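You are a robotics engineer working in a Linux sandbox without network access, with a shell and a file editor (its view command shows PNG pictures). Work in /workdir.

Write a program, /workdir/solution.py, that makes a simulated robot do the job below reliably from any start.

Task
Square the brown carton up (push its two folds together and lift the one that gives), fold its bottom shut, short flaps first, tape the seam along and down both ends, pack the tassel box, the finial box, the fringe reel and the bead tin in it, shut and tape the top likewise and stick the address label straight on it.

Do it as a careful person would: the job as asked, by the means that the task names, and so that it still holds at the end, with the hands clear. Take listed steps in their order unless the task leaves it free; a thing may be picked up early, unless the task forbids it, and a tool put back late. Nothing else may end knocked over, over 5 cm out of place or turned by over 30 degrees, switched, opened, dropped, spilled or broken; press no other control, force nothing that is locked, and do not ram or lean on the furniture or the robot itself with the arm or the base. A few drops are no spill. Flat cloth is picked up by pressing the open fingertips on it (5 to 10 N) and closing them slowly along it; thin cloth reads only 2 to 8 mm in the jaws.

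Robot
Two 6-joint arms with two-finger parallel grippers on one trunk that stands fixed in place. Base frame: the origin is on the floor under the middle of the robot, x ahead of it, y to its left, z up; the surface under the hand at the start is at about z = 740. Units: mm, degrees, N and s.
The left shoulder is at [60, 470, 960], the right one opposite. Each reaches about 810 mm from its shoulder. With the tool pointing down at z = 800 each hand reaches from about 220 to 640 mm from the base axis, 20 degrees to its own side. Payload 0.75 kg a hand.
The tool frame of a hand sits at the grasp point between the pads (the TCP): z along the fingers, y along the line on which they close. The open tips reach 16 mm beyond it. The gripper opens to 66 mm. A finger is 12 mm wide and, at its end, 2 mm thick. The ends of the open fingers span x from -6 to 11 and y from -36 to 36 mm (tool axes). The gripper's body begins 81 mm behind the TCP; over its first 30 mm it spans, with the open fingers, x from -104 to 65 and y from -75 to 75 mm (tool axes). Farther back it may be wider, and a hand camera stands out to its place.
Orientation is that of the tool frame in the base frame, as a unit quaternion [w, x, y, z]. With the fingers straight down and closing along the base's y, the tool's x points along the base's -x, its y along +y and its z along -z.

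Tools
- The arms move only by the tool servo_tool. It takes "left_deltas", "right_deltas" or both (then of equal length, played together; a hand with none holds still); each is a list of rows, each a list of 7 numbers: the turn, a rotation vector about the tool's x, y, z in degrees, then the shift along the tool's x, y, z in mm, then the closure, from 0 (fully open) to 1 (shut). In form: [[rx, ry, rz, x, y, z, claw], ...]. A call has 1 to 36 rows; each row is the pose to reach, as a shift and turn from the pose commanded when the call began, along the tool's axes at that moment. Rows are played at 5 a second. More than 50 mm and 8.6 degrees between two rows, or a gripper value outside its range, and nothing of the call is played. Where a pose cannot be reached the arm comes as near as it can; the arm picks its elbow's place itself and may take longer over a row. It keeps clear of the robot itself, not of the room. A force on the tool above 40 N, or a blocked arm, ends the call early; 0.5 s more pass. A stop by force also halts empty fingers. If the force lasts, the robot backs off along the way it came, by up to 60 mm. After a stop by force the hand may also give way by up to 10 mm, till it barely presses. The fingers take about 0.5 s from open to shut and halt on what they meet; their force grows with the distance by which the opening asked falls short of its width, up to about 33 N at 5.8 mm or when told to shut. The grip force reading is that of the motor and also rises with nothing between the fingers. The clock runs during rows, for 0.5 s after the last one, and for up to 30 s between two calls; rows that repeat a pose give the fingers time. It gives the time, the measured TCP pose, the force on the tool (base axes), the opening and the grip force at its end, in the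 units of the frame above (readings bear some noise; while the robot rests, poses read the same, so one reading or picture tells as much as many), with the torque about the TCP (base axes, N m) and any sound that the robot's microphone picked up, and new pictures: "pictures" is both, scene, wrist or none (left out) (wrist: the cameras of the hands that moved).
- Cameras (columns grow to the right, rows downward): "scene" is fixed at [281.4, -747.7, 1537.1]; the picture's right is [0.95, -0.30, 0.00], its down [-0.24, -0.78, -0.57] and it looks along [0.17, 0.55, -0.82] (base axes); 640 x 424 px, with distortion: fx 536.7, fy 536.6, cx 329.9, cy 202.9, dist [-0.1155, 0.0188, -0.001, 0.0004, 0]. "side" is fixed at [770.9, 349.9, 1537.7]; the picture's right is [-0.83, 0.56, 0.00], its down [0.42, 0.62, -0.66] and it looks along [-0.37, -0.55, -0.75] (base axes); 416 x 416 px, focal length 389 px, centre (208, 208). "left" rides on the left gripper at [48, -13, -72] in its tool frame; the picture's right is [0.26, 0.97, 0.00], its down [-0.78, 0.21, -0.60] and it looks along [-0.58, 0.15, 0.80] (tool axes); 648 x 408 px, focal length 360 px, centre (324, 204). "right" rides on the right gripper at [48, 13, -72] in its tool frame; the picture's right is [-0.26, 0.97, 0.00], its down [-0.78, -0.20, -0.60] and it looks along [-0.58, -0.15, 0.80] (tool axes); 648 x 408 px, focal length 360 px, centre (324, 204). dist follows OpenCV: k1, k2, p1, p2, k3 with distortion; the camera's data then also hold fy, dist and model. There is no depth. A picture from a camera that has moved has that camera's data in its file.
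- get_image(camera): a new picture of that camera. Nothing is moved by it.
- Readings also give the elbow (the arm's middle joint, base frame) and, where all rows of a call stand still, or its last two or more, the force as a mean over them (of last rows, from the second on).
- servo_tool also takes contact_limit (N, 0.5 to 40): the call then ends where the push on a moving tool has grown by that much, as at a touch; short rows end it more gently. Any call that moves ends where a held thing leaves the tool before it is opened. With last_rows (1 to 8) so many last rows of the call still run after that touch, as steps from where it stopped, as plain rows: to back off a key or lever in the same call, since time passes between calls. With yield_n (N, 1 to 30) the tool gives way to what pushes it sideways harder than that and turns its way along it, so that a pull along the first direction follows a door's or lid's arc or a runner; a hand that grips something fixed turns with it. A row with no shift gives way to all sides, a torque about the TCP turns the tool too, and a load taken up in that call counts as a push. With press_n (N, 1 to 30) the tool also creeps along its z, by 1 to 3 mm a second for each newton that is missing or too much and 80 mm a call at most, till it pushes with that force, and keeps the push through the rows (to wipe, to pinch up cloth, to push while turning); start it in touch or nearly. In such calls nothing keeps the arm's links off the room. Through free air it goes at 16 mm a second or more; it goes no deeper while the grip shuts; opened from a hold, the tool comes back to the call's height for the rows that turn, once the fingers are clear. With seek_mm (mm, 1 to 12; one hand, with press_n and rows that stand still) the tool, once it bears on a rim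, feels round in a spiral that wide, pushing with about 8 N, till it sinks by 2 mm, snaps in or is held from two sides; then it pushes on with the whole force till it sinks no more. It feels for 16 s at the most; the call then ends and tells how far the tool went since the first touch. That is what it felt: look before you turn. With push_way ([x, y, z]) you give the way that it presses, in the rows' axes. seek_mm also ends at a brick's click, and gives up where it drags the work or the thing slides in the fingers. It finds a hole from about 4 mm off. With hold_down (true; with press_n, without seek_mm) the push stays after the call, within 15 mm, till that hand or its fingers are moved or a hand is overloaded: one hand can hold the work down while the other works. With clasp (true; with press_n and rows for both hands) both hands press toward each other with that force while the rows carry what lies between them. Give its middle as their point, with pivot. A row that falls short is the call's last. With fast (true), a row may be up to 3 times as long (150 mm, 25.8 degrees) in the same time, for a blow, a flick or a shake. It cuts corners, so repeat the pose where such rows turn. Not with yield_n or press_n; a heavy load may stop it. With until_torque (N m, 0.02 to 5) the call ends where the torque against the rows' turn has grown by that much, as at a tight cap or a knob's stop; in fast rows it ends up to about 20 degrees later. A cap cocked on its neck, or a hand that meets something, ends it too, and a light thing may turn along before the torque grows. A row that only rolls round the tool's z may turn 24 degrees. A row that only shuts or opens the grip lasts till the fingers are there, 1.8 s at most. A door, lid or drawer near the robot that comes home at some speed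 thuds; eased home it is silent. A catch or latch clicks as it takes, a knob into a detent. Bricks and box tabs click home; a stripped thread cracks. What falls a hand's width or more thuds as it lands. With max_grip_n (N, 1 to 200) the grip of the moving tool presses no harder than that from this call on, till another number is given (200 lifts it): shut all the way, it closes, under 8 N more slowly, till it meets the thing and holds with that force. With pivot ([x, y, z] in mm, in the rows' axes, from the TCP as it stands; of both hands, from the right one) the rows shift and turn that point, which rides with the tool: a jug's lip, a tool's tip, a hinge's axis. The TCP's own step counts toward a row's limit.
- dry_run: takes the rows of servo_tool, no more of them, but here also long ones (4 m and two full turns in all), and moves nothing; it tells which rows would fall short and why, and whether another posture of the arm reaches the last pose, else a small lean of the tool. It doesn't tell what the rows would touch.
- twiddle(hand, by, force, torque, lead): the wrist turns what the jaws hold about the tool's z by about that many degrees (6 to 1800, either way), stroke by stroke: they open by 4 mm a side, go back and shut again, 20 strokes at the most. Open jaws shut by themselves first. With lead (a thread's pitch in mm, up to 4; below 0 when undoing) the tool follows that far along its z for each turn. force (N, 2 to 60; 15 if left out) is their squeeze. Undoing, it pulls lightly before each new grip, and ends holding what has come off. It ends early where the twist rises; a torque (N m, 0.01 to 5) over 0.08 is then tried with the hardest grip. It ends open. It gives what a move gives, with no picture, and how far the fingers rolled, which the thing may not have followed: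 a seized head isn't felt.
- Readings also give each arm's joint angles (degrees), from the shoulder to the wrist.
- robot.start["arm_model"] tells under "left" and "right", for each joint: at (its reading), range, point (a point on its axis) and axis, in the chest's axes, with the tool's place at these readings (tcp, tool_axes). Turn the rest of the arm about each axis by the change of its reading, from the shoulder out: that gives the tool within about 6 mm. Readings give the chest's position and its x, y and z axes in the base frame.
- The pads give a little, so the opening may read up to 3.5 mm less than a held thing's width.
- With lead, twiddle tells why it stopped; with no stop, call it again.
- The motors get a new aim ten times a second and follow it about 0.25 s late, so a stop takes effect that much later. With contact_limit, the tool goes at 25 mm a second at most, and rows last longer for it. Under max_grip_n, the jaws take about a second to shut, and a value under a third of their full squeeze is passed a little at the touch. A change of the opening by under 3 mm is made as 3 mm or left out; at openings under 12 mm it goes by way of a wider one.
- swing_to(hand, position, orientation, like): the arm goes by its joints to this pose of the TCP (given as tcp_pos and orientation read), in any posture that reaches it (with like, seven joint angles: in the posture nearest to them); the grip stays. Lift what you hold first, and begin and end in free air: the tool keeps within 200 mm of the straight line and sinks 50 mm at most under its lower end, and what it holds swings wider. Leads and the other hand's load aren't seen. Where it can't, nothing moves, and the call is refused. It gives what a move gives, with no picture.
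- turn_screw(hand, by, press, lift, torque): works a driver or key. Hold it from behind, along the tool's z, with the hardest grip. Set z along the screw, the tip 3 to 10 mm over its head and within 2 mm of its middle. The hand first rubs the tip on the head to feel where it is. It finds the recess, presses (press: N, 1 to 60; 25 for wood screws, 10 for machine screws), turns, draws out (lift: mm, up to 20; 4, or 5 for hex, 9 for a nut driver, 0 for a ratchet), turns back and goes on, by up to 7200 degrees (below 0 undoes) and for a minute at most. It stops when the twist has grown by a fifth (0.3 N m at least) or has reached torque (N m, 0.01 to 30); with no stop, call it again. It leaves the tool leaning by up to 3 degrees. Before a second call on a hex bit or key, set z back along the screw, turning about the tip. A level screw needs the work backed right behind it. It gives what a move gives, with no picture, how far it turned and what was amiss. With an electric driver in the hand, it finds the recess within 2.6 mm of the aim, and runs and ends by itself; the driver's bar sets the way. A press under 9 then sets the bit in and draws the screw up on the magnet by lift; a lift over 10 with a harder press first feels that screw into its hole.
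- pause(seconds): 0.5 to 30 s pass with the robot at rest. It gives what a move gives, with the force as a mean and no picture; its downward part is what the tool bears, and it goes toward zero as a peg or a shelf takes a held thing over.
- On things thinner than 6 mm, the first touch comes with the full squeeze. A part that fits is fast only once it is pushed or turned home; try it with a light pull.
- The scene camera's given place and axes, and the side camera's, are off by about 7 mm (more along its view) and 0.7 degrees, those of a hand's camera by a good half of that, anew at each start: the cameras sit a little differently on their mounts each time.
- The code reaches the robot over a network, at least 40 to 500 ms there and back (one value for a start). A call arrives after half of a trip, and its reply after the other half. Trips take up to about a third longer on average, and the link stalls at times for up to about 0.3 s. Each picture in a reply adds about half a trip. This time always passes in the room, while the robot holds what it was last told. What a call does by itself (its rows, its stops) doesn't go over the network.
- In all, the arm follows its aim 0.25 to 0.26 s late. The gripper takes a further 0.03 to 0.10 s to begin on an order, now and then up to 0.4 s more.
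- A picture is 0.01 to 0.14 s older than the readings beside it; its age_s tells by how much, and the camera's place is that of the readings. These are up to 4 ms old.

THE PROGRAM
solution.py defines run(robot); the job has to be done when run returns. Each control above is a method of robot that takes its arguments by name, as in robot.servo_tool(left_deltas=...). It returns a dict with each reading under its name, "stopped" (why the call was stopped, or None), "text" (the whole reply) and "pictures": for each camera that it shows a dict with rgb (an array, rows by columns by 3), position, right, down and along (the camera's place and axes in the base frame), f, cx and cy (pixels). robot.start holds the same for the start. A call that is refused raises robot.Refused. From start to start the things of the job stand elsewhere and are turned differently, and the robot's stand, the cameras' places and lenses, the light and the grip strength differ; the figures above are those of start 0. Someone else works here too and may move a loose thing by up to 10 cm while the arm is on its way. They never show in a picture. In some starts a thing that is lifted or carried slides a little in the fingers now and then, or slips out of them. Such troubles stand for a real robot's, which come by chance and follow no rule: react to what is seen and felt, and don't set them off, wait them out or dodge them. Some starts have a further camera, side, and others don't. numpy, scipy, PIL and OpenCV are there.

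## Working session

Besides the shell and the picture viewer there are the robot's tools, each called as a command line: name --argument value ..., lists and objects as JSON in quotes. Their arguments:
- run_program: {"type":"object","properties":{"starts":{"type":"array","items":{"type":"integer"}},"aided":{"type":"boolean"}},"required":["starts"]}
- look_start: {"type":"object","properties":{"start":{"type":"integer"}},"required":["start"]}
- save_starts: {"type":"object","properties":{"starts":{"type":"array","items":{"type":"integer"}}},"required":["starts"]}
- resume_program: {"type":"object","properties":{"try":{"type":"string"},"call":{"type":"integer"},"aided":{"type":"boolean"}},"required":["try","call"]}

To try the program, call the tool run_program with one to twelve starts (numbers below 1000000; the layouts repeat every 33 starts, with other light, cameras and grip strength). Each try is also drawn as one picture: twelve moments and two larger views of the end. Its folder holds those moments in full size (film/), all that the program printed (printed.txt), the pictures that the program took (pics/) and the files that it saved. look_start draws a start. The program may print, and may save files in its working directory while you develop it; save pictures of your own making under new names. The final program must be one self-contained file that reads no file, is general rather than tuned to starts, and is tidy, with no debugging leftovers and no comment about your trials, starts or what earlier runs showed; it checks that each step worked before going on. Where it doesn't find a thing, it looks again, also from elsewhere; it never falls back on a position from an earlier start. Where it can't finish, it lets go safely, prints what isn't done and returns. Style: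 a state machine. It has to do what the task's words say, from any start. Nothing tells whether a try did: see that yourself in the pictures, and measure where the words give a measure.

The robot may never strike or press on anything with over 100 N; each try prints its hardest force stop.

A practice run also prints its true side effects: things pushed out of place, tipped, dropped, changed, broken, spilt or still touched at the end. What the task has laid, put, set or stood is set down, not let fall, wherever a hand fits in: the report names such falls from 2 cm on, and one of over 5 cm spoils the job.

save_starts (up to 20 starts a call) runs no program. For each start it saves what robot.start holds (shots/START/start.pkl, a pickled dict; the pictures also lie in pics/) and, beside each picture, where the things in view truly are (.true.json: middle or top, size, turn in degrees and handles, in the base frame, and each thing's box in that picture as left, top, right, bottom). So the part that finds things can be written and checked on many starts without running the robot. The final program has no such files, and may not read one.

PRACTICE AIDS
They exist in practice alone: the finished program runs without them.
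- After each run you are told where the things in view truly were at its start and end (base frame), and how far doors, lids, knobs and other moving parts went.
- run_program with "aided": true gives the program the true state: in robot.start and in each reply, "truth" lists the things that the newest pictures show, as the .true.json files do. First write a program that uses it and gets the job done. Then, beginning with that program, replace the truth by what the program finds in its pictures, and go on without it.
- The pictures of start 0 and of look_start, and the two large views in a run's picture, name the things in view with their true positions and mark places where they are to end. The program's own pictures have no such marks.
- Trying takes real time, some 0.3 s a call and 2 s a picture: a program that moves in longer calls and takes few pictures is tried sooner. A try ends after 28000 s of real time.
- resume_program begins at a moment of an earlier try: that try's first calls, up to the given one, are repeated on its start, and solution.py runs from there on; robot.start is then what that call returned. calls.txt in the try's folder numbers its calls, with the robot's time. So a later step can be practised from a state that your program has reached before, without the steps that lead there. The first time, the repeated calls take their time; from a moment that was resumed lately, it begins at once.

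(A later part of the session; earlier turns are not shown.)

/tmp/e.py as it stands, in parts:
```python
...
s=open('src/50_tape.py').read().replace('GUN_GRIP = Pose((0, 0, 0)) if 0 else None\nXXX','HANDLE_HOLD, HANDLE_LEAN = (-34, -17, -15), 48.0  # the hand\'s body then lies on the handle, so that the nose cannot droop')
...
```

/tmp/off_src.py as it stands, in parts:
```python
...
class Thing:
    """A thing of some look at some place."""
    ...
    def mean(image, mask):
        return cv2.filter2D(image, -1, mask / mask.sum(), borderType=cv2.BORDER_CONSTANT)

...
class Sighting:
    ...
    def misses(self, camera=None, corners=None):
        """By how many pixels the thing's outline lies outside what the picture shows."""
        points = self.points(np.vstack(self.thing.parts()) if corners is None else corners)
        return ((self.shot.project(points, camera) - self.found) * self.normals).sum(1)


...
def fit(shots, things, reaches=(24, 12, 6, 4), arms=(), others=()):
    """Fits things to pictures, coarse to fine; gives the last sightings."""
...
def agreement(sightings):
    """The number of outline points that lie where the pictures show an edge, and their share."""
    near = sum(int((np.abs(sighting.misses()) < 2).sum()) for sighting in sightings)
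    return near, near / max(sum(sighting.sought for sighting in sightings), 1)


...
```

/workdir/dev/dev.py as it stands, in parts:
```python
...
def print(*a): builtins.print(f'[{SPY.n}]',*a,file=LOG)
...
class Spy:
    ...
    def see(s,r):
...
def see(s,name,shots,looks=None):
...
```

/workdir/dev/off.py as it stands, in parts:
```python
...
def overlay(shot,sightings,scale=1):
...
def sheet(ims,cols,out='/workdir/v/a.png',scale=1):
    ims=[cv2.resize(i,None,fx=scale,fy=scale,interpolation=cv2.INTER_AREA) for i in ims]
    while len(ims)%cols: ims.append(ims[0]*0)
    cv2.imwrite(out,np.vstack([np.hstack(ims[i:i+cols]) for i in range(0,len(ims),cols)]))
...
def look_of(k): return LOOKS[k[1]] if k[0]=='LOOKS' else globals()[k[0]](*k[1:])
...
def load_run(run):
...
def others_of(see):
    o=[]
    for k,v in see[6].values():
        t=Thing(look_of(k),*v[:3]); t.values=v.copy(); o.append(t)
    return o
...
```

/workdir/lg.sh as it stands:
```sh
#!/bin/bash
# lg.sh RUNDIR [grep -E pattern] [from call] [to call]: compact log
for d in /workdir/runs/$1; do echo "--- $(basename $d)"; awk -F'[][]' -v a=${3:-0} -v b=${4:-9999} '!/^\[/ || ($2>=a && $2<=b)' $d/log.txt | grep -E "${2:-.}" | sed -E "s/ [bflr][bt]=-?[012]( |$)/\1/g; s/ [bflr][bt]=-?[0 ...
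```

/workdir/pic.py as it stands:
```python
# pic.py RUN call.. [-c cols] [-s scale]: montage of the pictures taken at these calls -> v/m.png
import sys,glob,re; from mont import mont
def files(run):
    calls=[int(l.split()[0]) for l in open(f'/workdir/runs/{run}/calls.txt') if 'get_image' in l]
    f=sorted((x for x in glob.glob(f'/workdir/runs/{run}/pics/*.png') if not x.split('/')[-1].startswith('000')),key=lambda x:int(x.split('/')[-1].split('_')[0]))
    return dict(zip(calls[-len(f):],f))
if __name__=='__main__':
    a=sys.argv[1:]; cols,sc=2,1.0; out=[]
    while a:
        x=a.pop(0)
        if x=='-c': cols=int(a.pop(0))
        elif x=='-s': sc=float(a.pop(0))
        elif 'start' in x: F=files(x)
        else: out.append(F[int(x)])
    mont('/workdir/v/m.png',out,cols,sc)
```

```bash
cd /workdir && python3 pic.py -c 3 -s 0.66 068_start21 321 323 068_start11 319 321 068_start19 333 335; cat src/30_seeing.py src/35_things.py
```

```text
# ---------------------------------------------------------------- seeing
# A thing is a set of convex parts. It is first spotted by its colour; then its outline is fitted to the pictures.

FINGERS_IN_VIEW = (((0, 78), (212, 78), (240, 115), (232, 155), (105, 408), (0, 408)),
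                   ((408, 185), (425, 146), (458, 143), (648, 232), (648, 408), (428, 408)))  # open; left camera
TINTS = {"table": ((110, 205), (0.06, 0.52), 0.08), "tan": ((17, 47), (0.2, 0.6), 0.25),
         "purple": ((235, 320), (0.12, 1), 0.12), "yellow": ((45, 75), (0.15, 1), 0.2),
         "red": ((335, 14), (0.25, 1), 0.2)}  # hue, saturation, least value
ERROR_SPREAD = vec(1.5, 0.6, 0.6, 3, 1.2, 1.5, 5, 5, 3, 3, 3, 3, 0.3, 0.3, 0.3)
CELL = 2.5  # of the map of the table
MAP = np.stack(np.meshgrid(np.arange(130, 830, CELL), np.arange(-880, 520, CELL), 0.0), -1)[:, :, 0]


def covered(size, parts, margin=0):
    """The mask that convex sets of pixels cover."""
    mask = np.zeros(size, np.uint8)
    for pixels in parts:
        cv2.fillConvexPoly(mask, cv2.convexHull(np.round(np.clip(pixels, -9e3, 9e3) * 8).astype(np.int32)), 1, shift=3)
    return cv2.dilate(mask, np.ones((2 * margin + 1,) * 2, np.uint8)) > 0


def sample(image, pixels, order=0, outside=0):
    return map_coordinates(image, [pixels[..., 1], pixels[..., 0]], order=order, cval=outside)


class Shot:
    """A picture of a hand's camera."""

    def __init__(self, arm, picture, other_balls):
        self.arm, self.joints = arm, arm.read
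        axes = np.column_stack([picture[name] for name in ("right", "down", "along")])
        self.mount = arm.forward(arm.read).inverse() @ Pose(picture["position"], axes)
        self.focal, self.centre = picture["f"], vec(picture["cx"], picture["cy"]) - 0.5
        self.rgb = cv2.GaussianBlur(np.float32(picture["rgb"]) / 255, (0, 0), 0.7)
        self.hsv = cv2.cvtColor(self.rgb, cv2.COLOR_RGB2HSV)
        self.size = self.rgb.shape[:2]
        fingers = covered(self.size, [vec(*corners) for corners in FINGERS_IN_VIEW])[:, ::-arm.side]
        self.free = ~fingers & ~self.cover([block(middle, [1.8 * radius] * 3) for middle, radius in zip(*other_balls)], 6)

    def camera(self):
        errors = self.arm.errors
        return self.arm.true_pose(self.joints) @ Pose(self.mount.p + errors[9:12], turn(errors[12:]) @ self.mount.R)

    def depth(self, points):
        return self.camera().inverse()(points)[..., 2]

    def project(self, points, camera=None):
        local = (camera or self.camera()).inverse()(points)
        return self.focal * local[..., :2] / np.maximum(local[..., 2:], 20) + self.centre

    def cover(self, parts, margin=0):
        camera = self.camera()
        ahead = [part for part in parts if camera.inverse()(part)[:, 2].max() > 30]
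        return covered(self.size, [self.project(part, camera) for part in ahead], margin)

    def shows(self, point):
        return self.depth(point) > 30 and sample(self.free, self.project(block(point, (90, 90, 0)))).all()

    def colours(self, pixels):
        return np.stack([sample(self.rgb[..., channel], pixels, 1) for channel in range(3)], -1)

    def tinted(self, tint):
        hue, saturation, value = np.moveaxis(self.hsv, 2, 0)
        if tint == "white":
            table = np.median(np.append(value[self.tinted("table")], 0.6))
            return (value > 0.45 + 0.55 * table) & (saturation < 0.25)
        if tint == "not white":
            return ~self.tinted("white")
        if tint == "pale":  # glare bleaches yellow
            return self.tinted("white") | self.tinted("yellow")
        (low, high), (weakest, strongest), darkest = TINTS[tint]
        return ((hue - low) % 360 <= (high - low) % 360) & (saturation >= weakest) & (saturation <= strongest) & (value >= darkest)

    def beside(self, things):
        """Where the picture is free of the robot and of these things."""
        return self.free & ~self.cover([part for thing in things for part in thing.parts()], 3)


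class Look:
    """How a kind of thing shows.

    Its shape gives convex parts for x, y, yaw and `more` values, each a usual value and its spread; the last `loose`
    parts are too rough to be fitted. It is spotted by marks of a tint on a ground, at one of its yaws.
    `up` tells which side of it is up.
    """

    def __init__(self, shape, marks, tint, yaws, more=(), ground="table", loose=0, up=None):
        self.shape, self.marks, self.tint, self.yaws = shape, marks, tint, yaws
        self.more, self.ground, self.loose, self.up = np.reshape(more, (-1, 2)), ground, loose, up


class Thing:
    """A thing of some look at some place."""

    def __init__(self, look, x, y, yaw):
        self.look = look
        self.guess = vec(x, y, yaw, *look.more[:, 0])
        self.spread = vec(100, 100, 30 if len(look.yaws) > 1 else 0.01, *look.more[:, 1])
        self.values = self.guess.copy()

    def parts(self):
        return self.look.shape(*self.values)

    @property
    def place(self):
        return on_table(*self.values[:3])


def on_table(x, y, yaw):
    return Pose((x, y, TABLE), rot_z(yaw))


def rigid(*parts):
    """The shape of a thing whose parts are given round the middle of its foot."""
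    return lambda x, y, yaw: [on_table(x, y, yaw)(part) for part in parts]


def tint_maps(shots, height, tints, others):
    """For the cells of the map at a height: whether any picture shows them, and the share in which they have each tint."""
    counts, *votes = np.zeros((1 + len(tints), *MAP.shape[:2]), np.float32)
    for shot in shots:
        pixels = shot.project(MAP + height * UP)
        seen = sample(shot.beside(others), pixels) & (shot.depth(MAP + height * UP) > 30)
        counts += seen
        for tint, vote in zip(tints, votes):
            vote += seen & sample(shot.tinted(tint), pixels)
    return [np.minimum(counts, 1), *(vote / np.maximum(counts, 1) for vote in votes)]


def spot(shots, look, others=(), count=3):
    """The things of a look where its marks fit the pictures best, each with a score of up to 1."""
    def mean(image, mask):
        return cv2.filter2D(image, -1, mask / mask.sum(), borderType=cv2.BORDER_CONSTANT)

    height = TABLE + np.mean([mark[:, 2].max() for mark in look.marks])
    seen, own, ground = tint_maps(shots, height, (look.tint, look.ground), others)
    half = int(max(np.linalg.norm(mark[:, :2], axis=1).max() for mark in look.marks) / CELL) + 9
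    scores = []
    for yaw in look.yaws:
        outline = [(mark @ rot_z(yaw).T)[:, :2] / CELL + half for mark in look.marks]
        inside, near, far = (covered((2 * half + 1,) * 2, outline, margin) for margin in (0, 2, 7))
        scores.append(mean(own, inside) * mean(ground - own, far & ~near) / np.maximum(mean(seen, far & ~near), 0.5))
    best, found = np.max(scores, axis=0), []
    for _ in range(count):
        _, score, _, (column, row) = cv2.minMaxLoc(best)
        yaw = look.yaws[np.argmax([image[row, column] for image in scores])]
        found.append((score, Thing(look, *MAP[row, column, :2], yaw)))
        cv2.circle(best, (column, row), 14, 0, -1)
    return found


class Sighting:
    """Where a picture shows the outline of a thing, sought within a reach in pixels of where it should be."""

    def __init__(self, shot, thing, reach, others=()):
        self.shot, self.thing = shot, thing
        parts = thing.parts()
        corners = np.vstack(parts)
        pixels, depths = shot.project(corners), shot.depth(corners)
        ends, shares, first = [np.zeros((0, 2), int)], [np.zeros(0)], 0
        for part in parts[:len(parts) - thing.look.loose]:
            hull = first + cv2.convexHull(np.float32(pixels[first:first + len(part)]), returnPoints=False).ravel()
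            first += len(part)
            for a, b in zip(hull, np.roll(hull, -1)):
                length = np.linalg.norm(pixels[b] - pixels[a])
                if min(depths[[a, b]]) > 50 and length > 3:
                    count = max(int(length / 8), 1)
                    ends.append(np.tile((a, b), (count, 1)))
                    shares.append((np.arange(count) + 0.5) / count)
        self.ends, self.shares = np.vstack(ends), np.concatenate(shares)
        along = pixels[self.ends[:, 1]] - pixels[self.ends[:, 0]]
        self.normals = along[:, ::-1] * (1, -1) / np.linalg.norm(along, axis=1, keepdims=True)
        self.found = shot.project(self.points(corners))
        free, own = shot.beside(others), shot.cover(parts[:1] if thing.look.tint == "white" else parts)
        self.keep(np.all([sample(free & ~own, self.found + step * self.normals) for step in (2.5, 5)], axis=0))
        self.search(reach, free)

    def keep(self, which):
        self.ends, self.shares, self.normals, self.found = (
            field[which] for field in (self.ends, self.shares, self.normals, self.found))

    def search(self, reach, free):
        """Moves each point to the nearest step from the thing to its ground, and there to the colour between them.

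        A point at an edge before some other background neither counts for the thing nor against it.
        """
        shot = self.shot
        ground = shot.tinted("not white" if self.thing.look.tint == "white" else self.thing.look.ground)
        steps = np.arange(-reach - 3, reach + 4)
        lines = self.found[:, None] + (steps[:, None] + 0.5) * self.normals[:, None]
        outside, inside = (sliding_window_view(sample(mask & free, lines), 7, axis=1) for mask in (ground, ~ground))
        edges = inside[..., :3].all(2) & outside[..., 3:].all(2)
        nearest = np.argmin(np.abs(steps[3:-3]) + 1e3 * ~edges, axis=1)
        within, beyond = (shot.colours(self.found + step * self.normals) for step in (-3, 3))
        plain = np.linalg.norm(within - beyond, axis=1) < 0.12 * np.linalg.norm(within, axis=1)
        self.sought = np.sum(edges.any(1) | plain | outside[:, reach].any(1))
        self.found = self.found + steps[3:-3][nearest, None] * self.normals
        self.keep(edges.any(1))
        fine = np.arange(-3, 3.1, 0.5)
        for _ in range(2):
            lines = self.found[:, None] + fine[:, None] * self.normals[:, None]
            colours = shot.colours(lines)
            step = colours[:, 0] - colours[:, -1]
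            share = ((colours - colours[:, -1:]) * step[:, None]).sum(2) / ((step ** 2).sum(1, keepdims=True) + 1e-6)
            self.found = self.found + (np.clip(share, 0, 1).sum(1, keepdims=True) - len(fine) / 2) / 2 * self.normals

    def points(self, corners):
        shares = self.shares[:, None]
        return (1 - shares) * corners[self.ends[:, 0]] + shares * corners[self.ends[:, 1]]

    def misses(self, camera=None, corners=None):
        """By how many pixels the thing's outline lies outside what the picture shows."""
        points = self.points(np.vstack(self.thing.parts()) if corners is None else corners)
        return ((self.shot.project(points, camera) - self.found) * self.normals).sum(1)


def nudged(values, compute):
    """What is computed with each of the values made a hundredth greater in turn."""
    results = []
    for i in range(len(values)):
        values[i] += 0.01
        results.append(compute())
        values[i] -= 0.01
    return results


def adjust(sightings, scale, arms=()):
    """Moves the things, and the errors of these arms, till the outlines fit; misses beyond the scale count little."""
    sightings = [sighting for sighting in sightings if len(sighting.found)]
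    unknowns = {arm: (arm.errors, np.zeros(len(ERROR_SPREAD)), ERROR_SPREAD) for arm in arms}
    unknowns.update({s.thing: (s.thing.values, s.thing.guess, s.thing.spread) for s in sightings})
    if not sightings:
        return
    bounds = np.cumsum([0, *(len(values) for values, _, _ in unknowns.values())])
    columns = {owner: np.arange(low, high) for owner, low, high in zip(unknowns, bounds, bounds[1:])}
    for _ in range(3):
        values, guess, spread = (np.concatenate(field) for field in zip(*unknowns.values()))
        matrix, slope = np.diag(spread ** -2.0), (values - guess) / spread ** 2
        shapes = {thing: [np.vstack(parts) for parts in (thing.parts(), *nudged(thing.values, thing.parts))]
                  for thing in {s.thing for s in sightings}}
        cameras = {shot: [shot.camera(), *(nudged(shot.arm.errors, shot.camera) if shot.arm in arms else ())]
                   for shot in {s.shot for s in sightings}}
        for s in sightings:
            (camera, *other_cameras), (corners, *other_corners) = cameras[s.shot], shapes[s.thing]
            misses = s.misses(camera, corners)
            changes = 100 * (np.array([*(s.misses(camera, other) for other in other_corners),
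                                       *(s.misses(other, corners) for other in other_cameras)]) - misses)
            which = np.r_[columns[s.thing], columns.get(s.shot.arm, np.zeros(0, int))]
            weighted = changes / (1 + (misses / scale) ** 2) / max(scale, 1.5) ** 2
            matrix[np.ix_(which, which)] += weighted @ changes.T
            slope[which] += weighted @ misses
        step = np.linalg.solve(matrix, slope)
        for owner, (values, _, _) in unknowns.items():
            values -= step[columns[owner]]


def fit(shots, things, reaches=(24, 12, 6, 4), arms=(), others=()):
    """Fits things to pictures, coarse to fine; gives the last sightings."""
    for reach in reaches:
        sightings = [Sighting(shot, thing, reach, [other for other in (*things, *others) if other is not thing])
                     for shot in shots for thing in things]
        adjust(sightings, reach / 4, arms)
    return sightings


def agreement(sightings):
    """The number of outline points that lie where the pictures show an edge, and their share."""
    near = sum(int((np.abs(sighting.misses()) < 2).sum()) for sighting in sightings)
    return near, near / max(sum(sighting.sought for sighting in sightings), 1)


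def locate(shots, looks, others=(), expected=None):
    """The thing of one of these looks that the pictures show, or None; it is first sought where it is expected."""
    def worth(thing):
        near, share = agreement(fit(shots, [thing], (30, 15, 8, 4), others=others))
        return share * min(near / 20, 1)

    hoped = [] if expected is None else [Thing(look, *expected) for look in looks]
    rated = [(worth(thing), thing) for thing in hoped]
    if not any(fitting > 0.6 for fitting, _ in rated):
        spotted = [(worth(thing), score, thing) for look in looks for score, thing in spot(shots, look, others) if score > 0.12]
        rated = [(fitting * score, thing) for fitting, score, thing in spotted if fitting > 0.55]
    return max(rated, key=lambda pair: pair[0], default=(0, None))[1]


def view(arm, eye, target, roll=0.0):
    """The hand's pose that has its camera at the eye, with the target between and above the fingertips."""
    along, right = unit((-0.58, -0.15 * arm.side, 0.8)), unit((-0.26 * arm.side, 0.97, 0))
    mount = Pose((48, 13 * arm.side, -72), axes_zy(along, np.cross(along, right)))
    sight = vec(*target) - vec(*eye)
    outward = heading(azimuth(vec(*target) - arm.shoulder) + roll)
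    return Pose(eye, axes_zy(sight, outward + UP)) @ Pose((0, 0, 0), rot_x(-10)) @ mount.inverse()
# ---------------------------------------------------------------- the things of the job
# The carton's frame: origin amid the walls, x to the left wall, y to the back wall, z to the top.
# Any other thing's frame: origin amid its foot, x along its length, z up.

LENGTH, WIDTH, CARD, FLAP, SLOT = 240.0, 170.0, 3.5, 85.0, 3.0  # inside measures; the card's thickness
LONG_HINGE, SHORT_HINGE = 51.0, 47.0  # from the walls' middle
STANDING = {"bottom": 876.0, "top": 792.5}  # the height of the walls' middle with that end up
FLAT = 2.0  # degrees between the walls of the flat carton
FLAT_LENGTH = LENGTH + WIDTH
GOODS = {"tassel box": (90, 48, 30), "finial box": (75, 45, 35), "fringe reel": (54, 54, 38), "bead tin": (54, 54, 34)}
LABEL = (114.5, 76.5, 75.0)  # the third is its height on the feeder; its x runs from the free end onto the feeder


def carton_parts(carton, wall=90.0, top=(0, 0, 0, 0), bottom=(0, 0, 0, 0)):
    """Walls and flaps, going round from the front over the left; a flap's angle is 0 in line with its wall."""
    parts = []
    for i, way in enumerate((0, 180 - wall, 180, -wall)):
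        length, depth, hinge = (WIDTH, LENGTH, SHORT_HINGE) if i % 2 else (LENGTH, WIDTH, LONG_HINGE)
        inward = heading((180 - wall, 180, -wall, 0)[i])
        side = carton @ Pose(-depth / 2 * inward, rot_z(way)) @ Pose((0, -CARD / 2, 0))
        parts.append(side(block((0, 0, 0), (length, CARD, 2 * hinge))))
        for sign, angle in ((1, top[i]), (-1, bottom[i])):
            flap = side @ Pose((0, 0, sign * hinge), rot_x(-sign * angle))
            parts.append(flap(block((0, 0, sign * FLAP / 2), (length - 2 * SLOT, CARD, FLAP))))
    return parts


def pose_of(stance):
    """A stance is x, y, z, yaw and the roll about the carton's length."""
    return Pose(stance[:3], rot_z(stance[3]) @ rot_x(stance[4]))


def stance_of(up, x, y, yaw, wall=90.0):
    """That of the carton with an end up, or its side: then x, y is the middle of the front wall, which lies on the table."""
    if up in STANDING:
        return vec(x, y, STANDING[up], yaw, 180 * (up == "bottom"))
    c, s = cos_sin(wall)
    return vec(*on_table(x, y, yaw)((-c * WIDTH / 2, 0, CARD + s * WIDTH / 2)), yaw, 90)


def lying_look(wall, spread, bottom=0):
    def shape(x, y, yaw, wall):
        return carton_parts(pose_of(stance_of("side", x, y, yaw, wall)), wall, bottom=[bottom] * 4)

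    c, s = cos_sin(wall)
    marks = [block((-c * WIDTH / 2, -bottom / 2, 5), (LENGTH + c * WIDTH, 268 - bottom, 10 + s * WIDTH))]
    return Look(shape, marks, "tan", range(45, 136, 3), [(wall, spread)], up="side")


def standing_look(end, short, far, near, wall=90):
    """The carton with that end up, and its short flaps and each long one there at about these angles."""
    def shape(x, y, yaw, wall, *flaps):
        return carton_parts(Pose((x, y, STANDING[end]), rot_z(yaw)), wall, flaps, [90 * (end == "top")] * 4)

    marks = [block((0, 0, STANDING[end] - TABLE), (LENGTH, WIDTH, 1))]
    return Look(shape, marks, "tan", range(70, 161, 6), [(wall, 6), (far, 6), (short, 4), (near, 6), (short, 4)], up=end)


def sheet_look(height):
    """The label alone, level at a height."""
    sheet = LABEL_SHEET + (height - TABLE) * UP
    return Look(rigid(sheet), [sheet], "white", range(0, 180, 5), ground="not white")


def good_look(name, tint):
    length, width, height = size = GOODS[name]
    part = (block if length > width else drum)((0, 0, height / 2), size)
    if tint == "white":
        part = drum((0, 0, height), (length - 2, width - 2, 0.1))
    return Look(rigid(part), [part], tint, range(0, 180, 10 if length > width else 180))


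GUN_HANDLE = np.vstack([block((-91.3, -17, 29), size) for size in ((122.5, 22, 26), (122.5, 16, 32))])
GUN_PARTS = (drum((35.5, 10.5, 29), (108, 108, 49)), GUN_HANDLE, drum((140.5, -49.5, 29), (23.5, 23.5, 52)),
             block((-10, -4, 2), (76, 62, 4)), block((102, -22, 27), (70, 56, 54)))
LABEL_SHEET = block((0, 0, 0), (*LABEL[:2], 0.1))
FEEDER_PARTS = (LABEL_SHEET + LABEL[2] * UP, block((26, 0, LABEL[2] / 2), (118, 120, LABEL[2] - 1)))
LOOKS = {"carton": lying_look(FLAT, 0.3),
         "label": Look(rigid(*FEEDER_PARTS), FEEDER_PARTS[:1], "white", range(-85, 91, 5), ground="not white", loose=1),
         "tape gun": Look(rigid(*GUN_PARTS), [drum((35.5, 10.5, 29), (72, 72, 50)), GUN_HANDLE], "red", range(-90, 91, 5), loose=2),
         "tassel box": good_look("tassel box", "purple"), "fringe reel": good_look("fringe reel", "tan"),
         "finial box": good_look("finial box", "pale"), "bead tin": good_look("bead tin", "white")}
```

View /workdir/v/m.png

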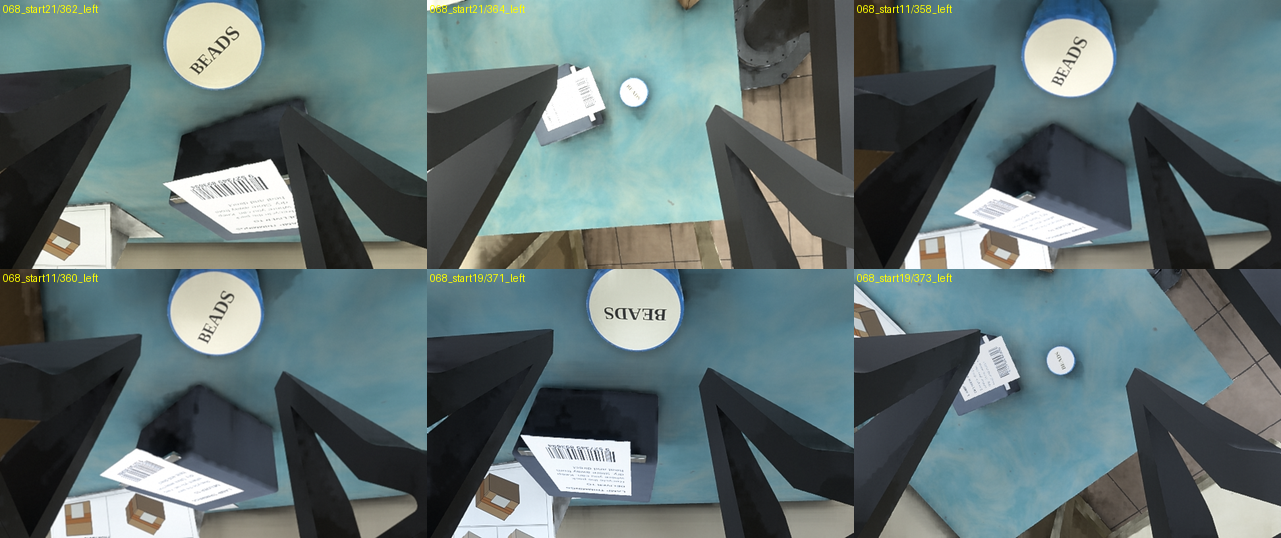

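```bash
cd /workdir && cat dev/off.py; cat src/38_survey.py; W=200 ./lg.sh '068_*' 'NOT FOUND' | awk '/^---/{printf "\n%s: ",$2;next}{printf "%s %s%s; ",$1,$3,($4=="NOT"?"":$4)}' | cut -c1-330
```

```text
# offline: loads the sources
import glob,pickle,json,sys,time
_src=''.join(open(f).read()+'\n' for f in sorted(glob.glob('/workdir/src/[1-8]*.py')))
open('/tmp/off_src.py','w').write(_src); exec(compile(_src,'/tmp/off_src.py','exec'))
np.set_printoptions(precision=1,suppress=True,linewidth=220)
def overlay(shot,sightings,scale=1):
    im=np.ascontiguousarray((shot.rgb[:,:,::-1]*255).astype(np.uint8)); im[~shot.free]//=2
    im=cv2.resize(im,None,fx=scale,fy=scale,interpolation=cv2.INTER_CUBIC)
    for s in sightings:
        if s.shot is not shot or not len(s.found): continue
        P=shot.project(s.points(np.vstack(s.thing.parts())))
        for p,q,m in zip(P,s.found,s.misses()):
            a,b=[tuple(np.round(((x+.5)*scale-.5)*4).astype(int).tolist()) for x in(p,q)]
            cv2.line(im,a,b,(0,0,255),1,shift=2); cv2.circle(im,a,4,(0,255,0) if abs(m)<2 else (0,0,255),-1,shift=2)
    return im
def sheet(ims,cols,out='/workdir/v/a.png',scale=1):
    ims=[cv2.resize(i,None,fx=scale,fy=scale,interpolation=cv2.INTER_AREA) for i in ims]
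    while len(ims)%cols: ims.append(ims[0]*0)
    cv2.imwrite(out,np.vstack([np.hstack(ims[i:i+cols]) for i in range(0,len(ims),cols)]))
NOBALLS=(np.zeros((0,3)),np.zeros(0))
def survey(s,run=54):
    out,T=pickle.load(open(f'/workdir/runs/{run:03d}_start{s}/survey.pkl','rb')); arms={h:Arm(h) for h in HANDS}; shots=[]
    for h,q,p,oq,_ in out:
        a=arms[h]; a.read=q; o=arms[HANDS[h=='left']]; shots.append(Shot(a,p,o.balls(oq)))
    return arms,shots,T
STARTS=(18,1,4,6,7,9,20,21)
def calibrated(s):
    arms,shots,T=survey(s); E,V=pickle.load(open('/tmp/cal54.pkl','rb'))[s]
    for h in HANDS: arms[h].errors=E[h].copy()
    return arms,shots,T,V
TN={'label':'address label','carton':'brown carton','tape gun':'red tape gun',**{g:g for g in GOODS}}
def report(th,T):
    o=[]
    for n,t in th.items():
        if TN[n] not in T: continue
        u=T[TN[n]]; dy=wrap(t.values[2]-u['yaw']-{'carton':180,'label':90}.get(n,0),180 if 'box' in n else 360) if t.spread[2]>1 else 0
        o.append(f'{n[:4]} {t.values[0]-u["centre"][0]:.0f} {t.values[1]-u["centre"][1]:.0f} {dy:.1f}')
    return ' | '.join(o)
from PIL import Image
def look_of(k): return LOOKS[k[1]] if k[0]=='LOOKS' else globals()[k[0]](*k[1:])
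def records(run):
    out=[]
    with open(f'/workdir/runs/{run}/moves.pkl','rb') as f:
        while True:
            try: out.append(pickle.load(f))
            except EOFError: return out
def load_run(run):
    "shots by call number, and the 'see' records"
    R=records(run); shots={}
    J={tuple(json.load(open(f))['position']):f for f in sorted(glob.glob(f'/workdir/runs/{run}/pics/*.json')) if f.endswith(('left.json','right.json')) and 'true' not in f}
    K=np.array(list(J)); F=list(J.values())
    class Lazy(dict):
        def __missing__(s,n):
            _,_,h,q,e,p,balls,T=next(r for r in R if r[0]=='shot' and r[1]==n)
            a=Arm(h); a.read=q; a.errors=e.copy(); f=F[np.argmin(np.abs(K-p['position']).sum(1))]
            sh=Shot(a,dict(p,rgb=np.array(Image.open(f[:-4]+'png').convert('RGB'))),balls); sh.truth=T; sh.file=f[:-4]+'png'; s[n]=sh; return sh
    return Lazy(),[r for r in R if r[0]=='see']
def others_of(see):
    o=[]
    for k,v in see[6].values():
        t=Thing(look_of(k),*v[:3]); t.values=v.copy(); o.append(t)
    return o
def wire(im,shot,parts,c=(0,255,255)):
    for part in parts:
        cv2.polylines(im,[cv2.convexHull(np.round(shot.project(part)).astype(np.int32))],True,c,1)
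    return im
# ---------------------------------------------------------------- looking round

SURVEY = (  # for the left and the right camera: its place, the spot on the table that it looks at, its roll
    (((280, 230, 1300), (390, 0), 120), ((450, -510, 1300), (430, -400), -120)),
    (((280, 240, 1260), (370, 180), 90), ((330, -250, 1300), (510, -170), -120)),
    (((400, 20, 1010), (490, -110), 90), ((500, -380, 1180), (390, -110), -120)),
    (((490, 160, 1020), (410, -10), 120), ((390, -370, 1040), (490, -310), -150)),
    (((250, 320, 1000), (470, -100), -150), ((490, -200, 1010), (440, -120), 30)),
    (((350, 50, 1050), (450, 90), -120), ((270, -620, 1010), (400, -180), -120)),
    (((440, 340, 990), (450, -120), 150), ((250, -140, 990), (450, -230), 60)))
LOOKOUTS = {"left": ((330, 290), (540, 230), (340, 60), (540, 20), (400, -130)),
            "right": ((540, -640), (420, -520), (520, -330), (400, -130))}  # spots that are searched from above


def snap(robot, arm):
    other = robot.other(arm)
    return Shot(arm, robot.link.get_image(camera=arm.name)["pictures"][arm.name], other.balls(other.read))


def look_from(robot, **poses):
    robot.travel(**{name: [Way(pose, OPENING)] for name, pose in poses.items()})
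    return [snap(robot, robot.arms[name]) for name in poses]


def stand_by(robot, arm):
    """Takes a hand out of the other one's way, unless it is high up on its own side."""
    _, y, z = arm.aimed.p
    if -arm.side * y < 280 or z < 950:
        robot.travel(**{arm.name: [Way(tip_at((340, -380 * arm.side, 1000), aim(20 * arm.side, 15)), OPENING)]})


def look_round(robot):
    """Pictures from many postures, taken well over whatever stands on the table."""
    robot.things["unseen"] = Solid(Pose(TABLE * UP), block((500, 0, 40), (800, 1800, 90)))
    shots = []
    for pair in SURVEY:
        shots += look_from(robot, **{name: view(robot.arms[name], eye, (*target, TABLE), roll)
                                     for name, (eye, target, roll) in zip(HANDS, pair)})
    del robot.things["unseen"]
    return shots


def best_view(robot, arm, eye, target):
    """Of the hand's poses with the camera at the eye, the one that suits the arm."""
    def worth(pose):
        q = arm.best_track([pose])[0]
        return min(arm.room(q), q[4] - 10, robot.clearance(arm, q) / 2, 20) - np.abs(q - arm.goal).max() / 30

    return max((view(arm, eye, target, roll) for roll in range(-180, 180, 30)), key=worth)


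def overview(robot, arm, spot, height=480):
    """The hand's pose for a look down on a spot (x, y) of the table."""
    target = vec(*spot[:2], TABLE)
    back = (arm.shoulder - target) * (1, 1, 0)
    return best_view(robot, arm, target + unit(back) * max(np.linalg.norm(back) - 430, 60) + height * UP, target)


def carton_view(robot, arm, middle):
    """The hand's pose for a look at the carton from its own side."""
    return best_view(robot, arm, vec(middle[0] - 40, middle[1] - 360 * arm.side, middle[2] + 340), middle)


def calibrate(shots, arms):
    """Finds the errors of the arms' readings: those with which all pictures agree on where the things lie."""
    spotted = {name: spot(shots[:4], LOOKS[name], count=1)[0] for name in ("carton", "label", "tassel box", "fringe reel")}
    things = [thing for name, (score, thing) in spotted.items() if name == "carton" or score > 0.45]
    fit(shots[:4], things, (48, 32), arms)
    for count in range(4, len(shots) + 1, 2):
        fit(shots[:count], things, (24, 12), arms)
    if agreement(fit(shots, things[:1], (6,), arms, things))[1] < 0.6:
        raise Trouble("the pictures do not agree on a flat carton")
    seen = {"carton": things[0]}
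    for name in [name for name in LOOKS if name not in seen]:
        thing = locate([shot for shot in shots if shot.camera().R[2, 2] < -0.75], [LOOKS[name]], list(seen.values()))
        if thing:
            seen[name] = thing
    fit(shots, list(seen.values()), (6, 4, 4), arms)
    return seen

068_start0: 153 carton; 155 carton; 157 carton; 215 carton; 217 carton; 219 carton; 274 carton; 328 beadtin; 
068_start11: 26 beadtin; 139 carton; 141 carton; 143 carton; 265 carton; 321 beadtin; 325 beadtin; 329 beadtin; 333 beadtin; 
068_start18: 176 carton; 230 beadtin; 
068_start19: 117 carton; 119 carton; 121 carton; 138 tapegun; 178 carton; 279 carton; 333 beadtin; 337 beadtin; 341 beadtin; 345 beadtin; 349 beadtin; 358 beadtin; 362 beadtin; 
068_start2: 161 carton; 163 carton; 165 carton; 299 carton; 
068_start20: 281 carton; 
068_start21: 134 carton; 136 carton; 138 carton; 267 carton; 321 beadtin; 325 beadtin; 329 beadtin; 333 beadtin; 337 beadtin; 346 beadtin; 350 beadtin; 354 beadtin; 358 beadtin; 362 beadtin; 371 beadtin; 375 beadtin; 379 beadtin; 383 beadtin; 387 beadtin; 396 beadtin; 400 beadtin; 404 beadtin; 408 beadtin; 412 beadtin; 421 beadt
068_start3: 258 carton; 
068_start5: 155 carton; 208 carton; 
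068_start9: 207 carton; 209 carton; 211 carton; 266 carton; 
```

```bash
cd /workdir && cat > /tmp/t.py <<'E'
exec(open('/workdir/dev/off.py').read())
ims=[]
for run,n in (('068_start21',321),('068_start19',333),('068_start18',230),('068_start0',153),('068_start2',161),('068_start9',207)):
    S,sees=load_run(run); see=next(s for s in sees if s[1]==n); shots=[S[k] for k in see[3]]; o=others_of(see)
    t=Thing(look_of(see[4][0]),*see[5][:3]); sg=fit(shots,[t],(30,15,8,4),others=o)
    print(run,see[2],see[5],t.values,agreement(sg),[round(float(x.misses().mean()),1) for x in sg if len(x.found)])
    ims.append(overlay(shots[0],sg))
sheet(ims,2)
E
python3 /tmp/t.py
```

```text
068_start21 bead tin [487.6 217.1  -0. ] [489.6 215.   -0. ] (15, np.float64(0.3409090909090909)) [2.4]
068_start19 bead tin [457.1 216.7  -0. ] [457.6 216.    0. ] (23, np.float64(0.5897435897435898)) [2.0]
068_start18 bead tin [342.5 251.7  -0. ] [343.4 249.5  -0. ] (25, np.float64(0.5208333333333334)) [1.7]
068_start0 carton [ 388.6 -160.8  133.3   90.    90.    90.    90.    90. ] [ 403.2 -170.1  136.5   86.3   90.1   90.    87.2   90. ] (36, np.float64(0.5806451612903226)) [0.1]
068_start2 carton [ 388.9 -160.8  131.9   90.    90.    90.    90.    90. ] [ 405.6 -169.9  134.7   84.8   90.3   90.1   89.    90. ] (41, np.float64(0.5857142857142857)) [0.4]
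068_start9 carton [ 389.3 -158.3  133.    90.    90.    90.    90.    90. ] [ 400.  -166.8  134.2   87.5   90.2   90.    90.    90. ] (24, np.float64(0.4528301886792453)) [0.9]
```

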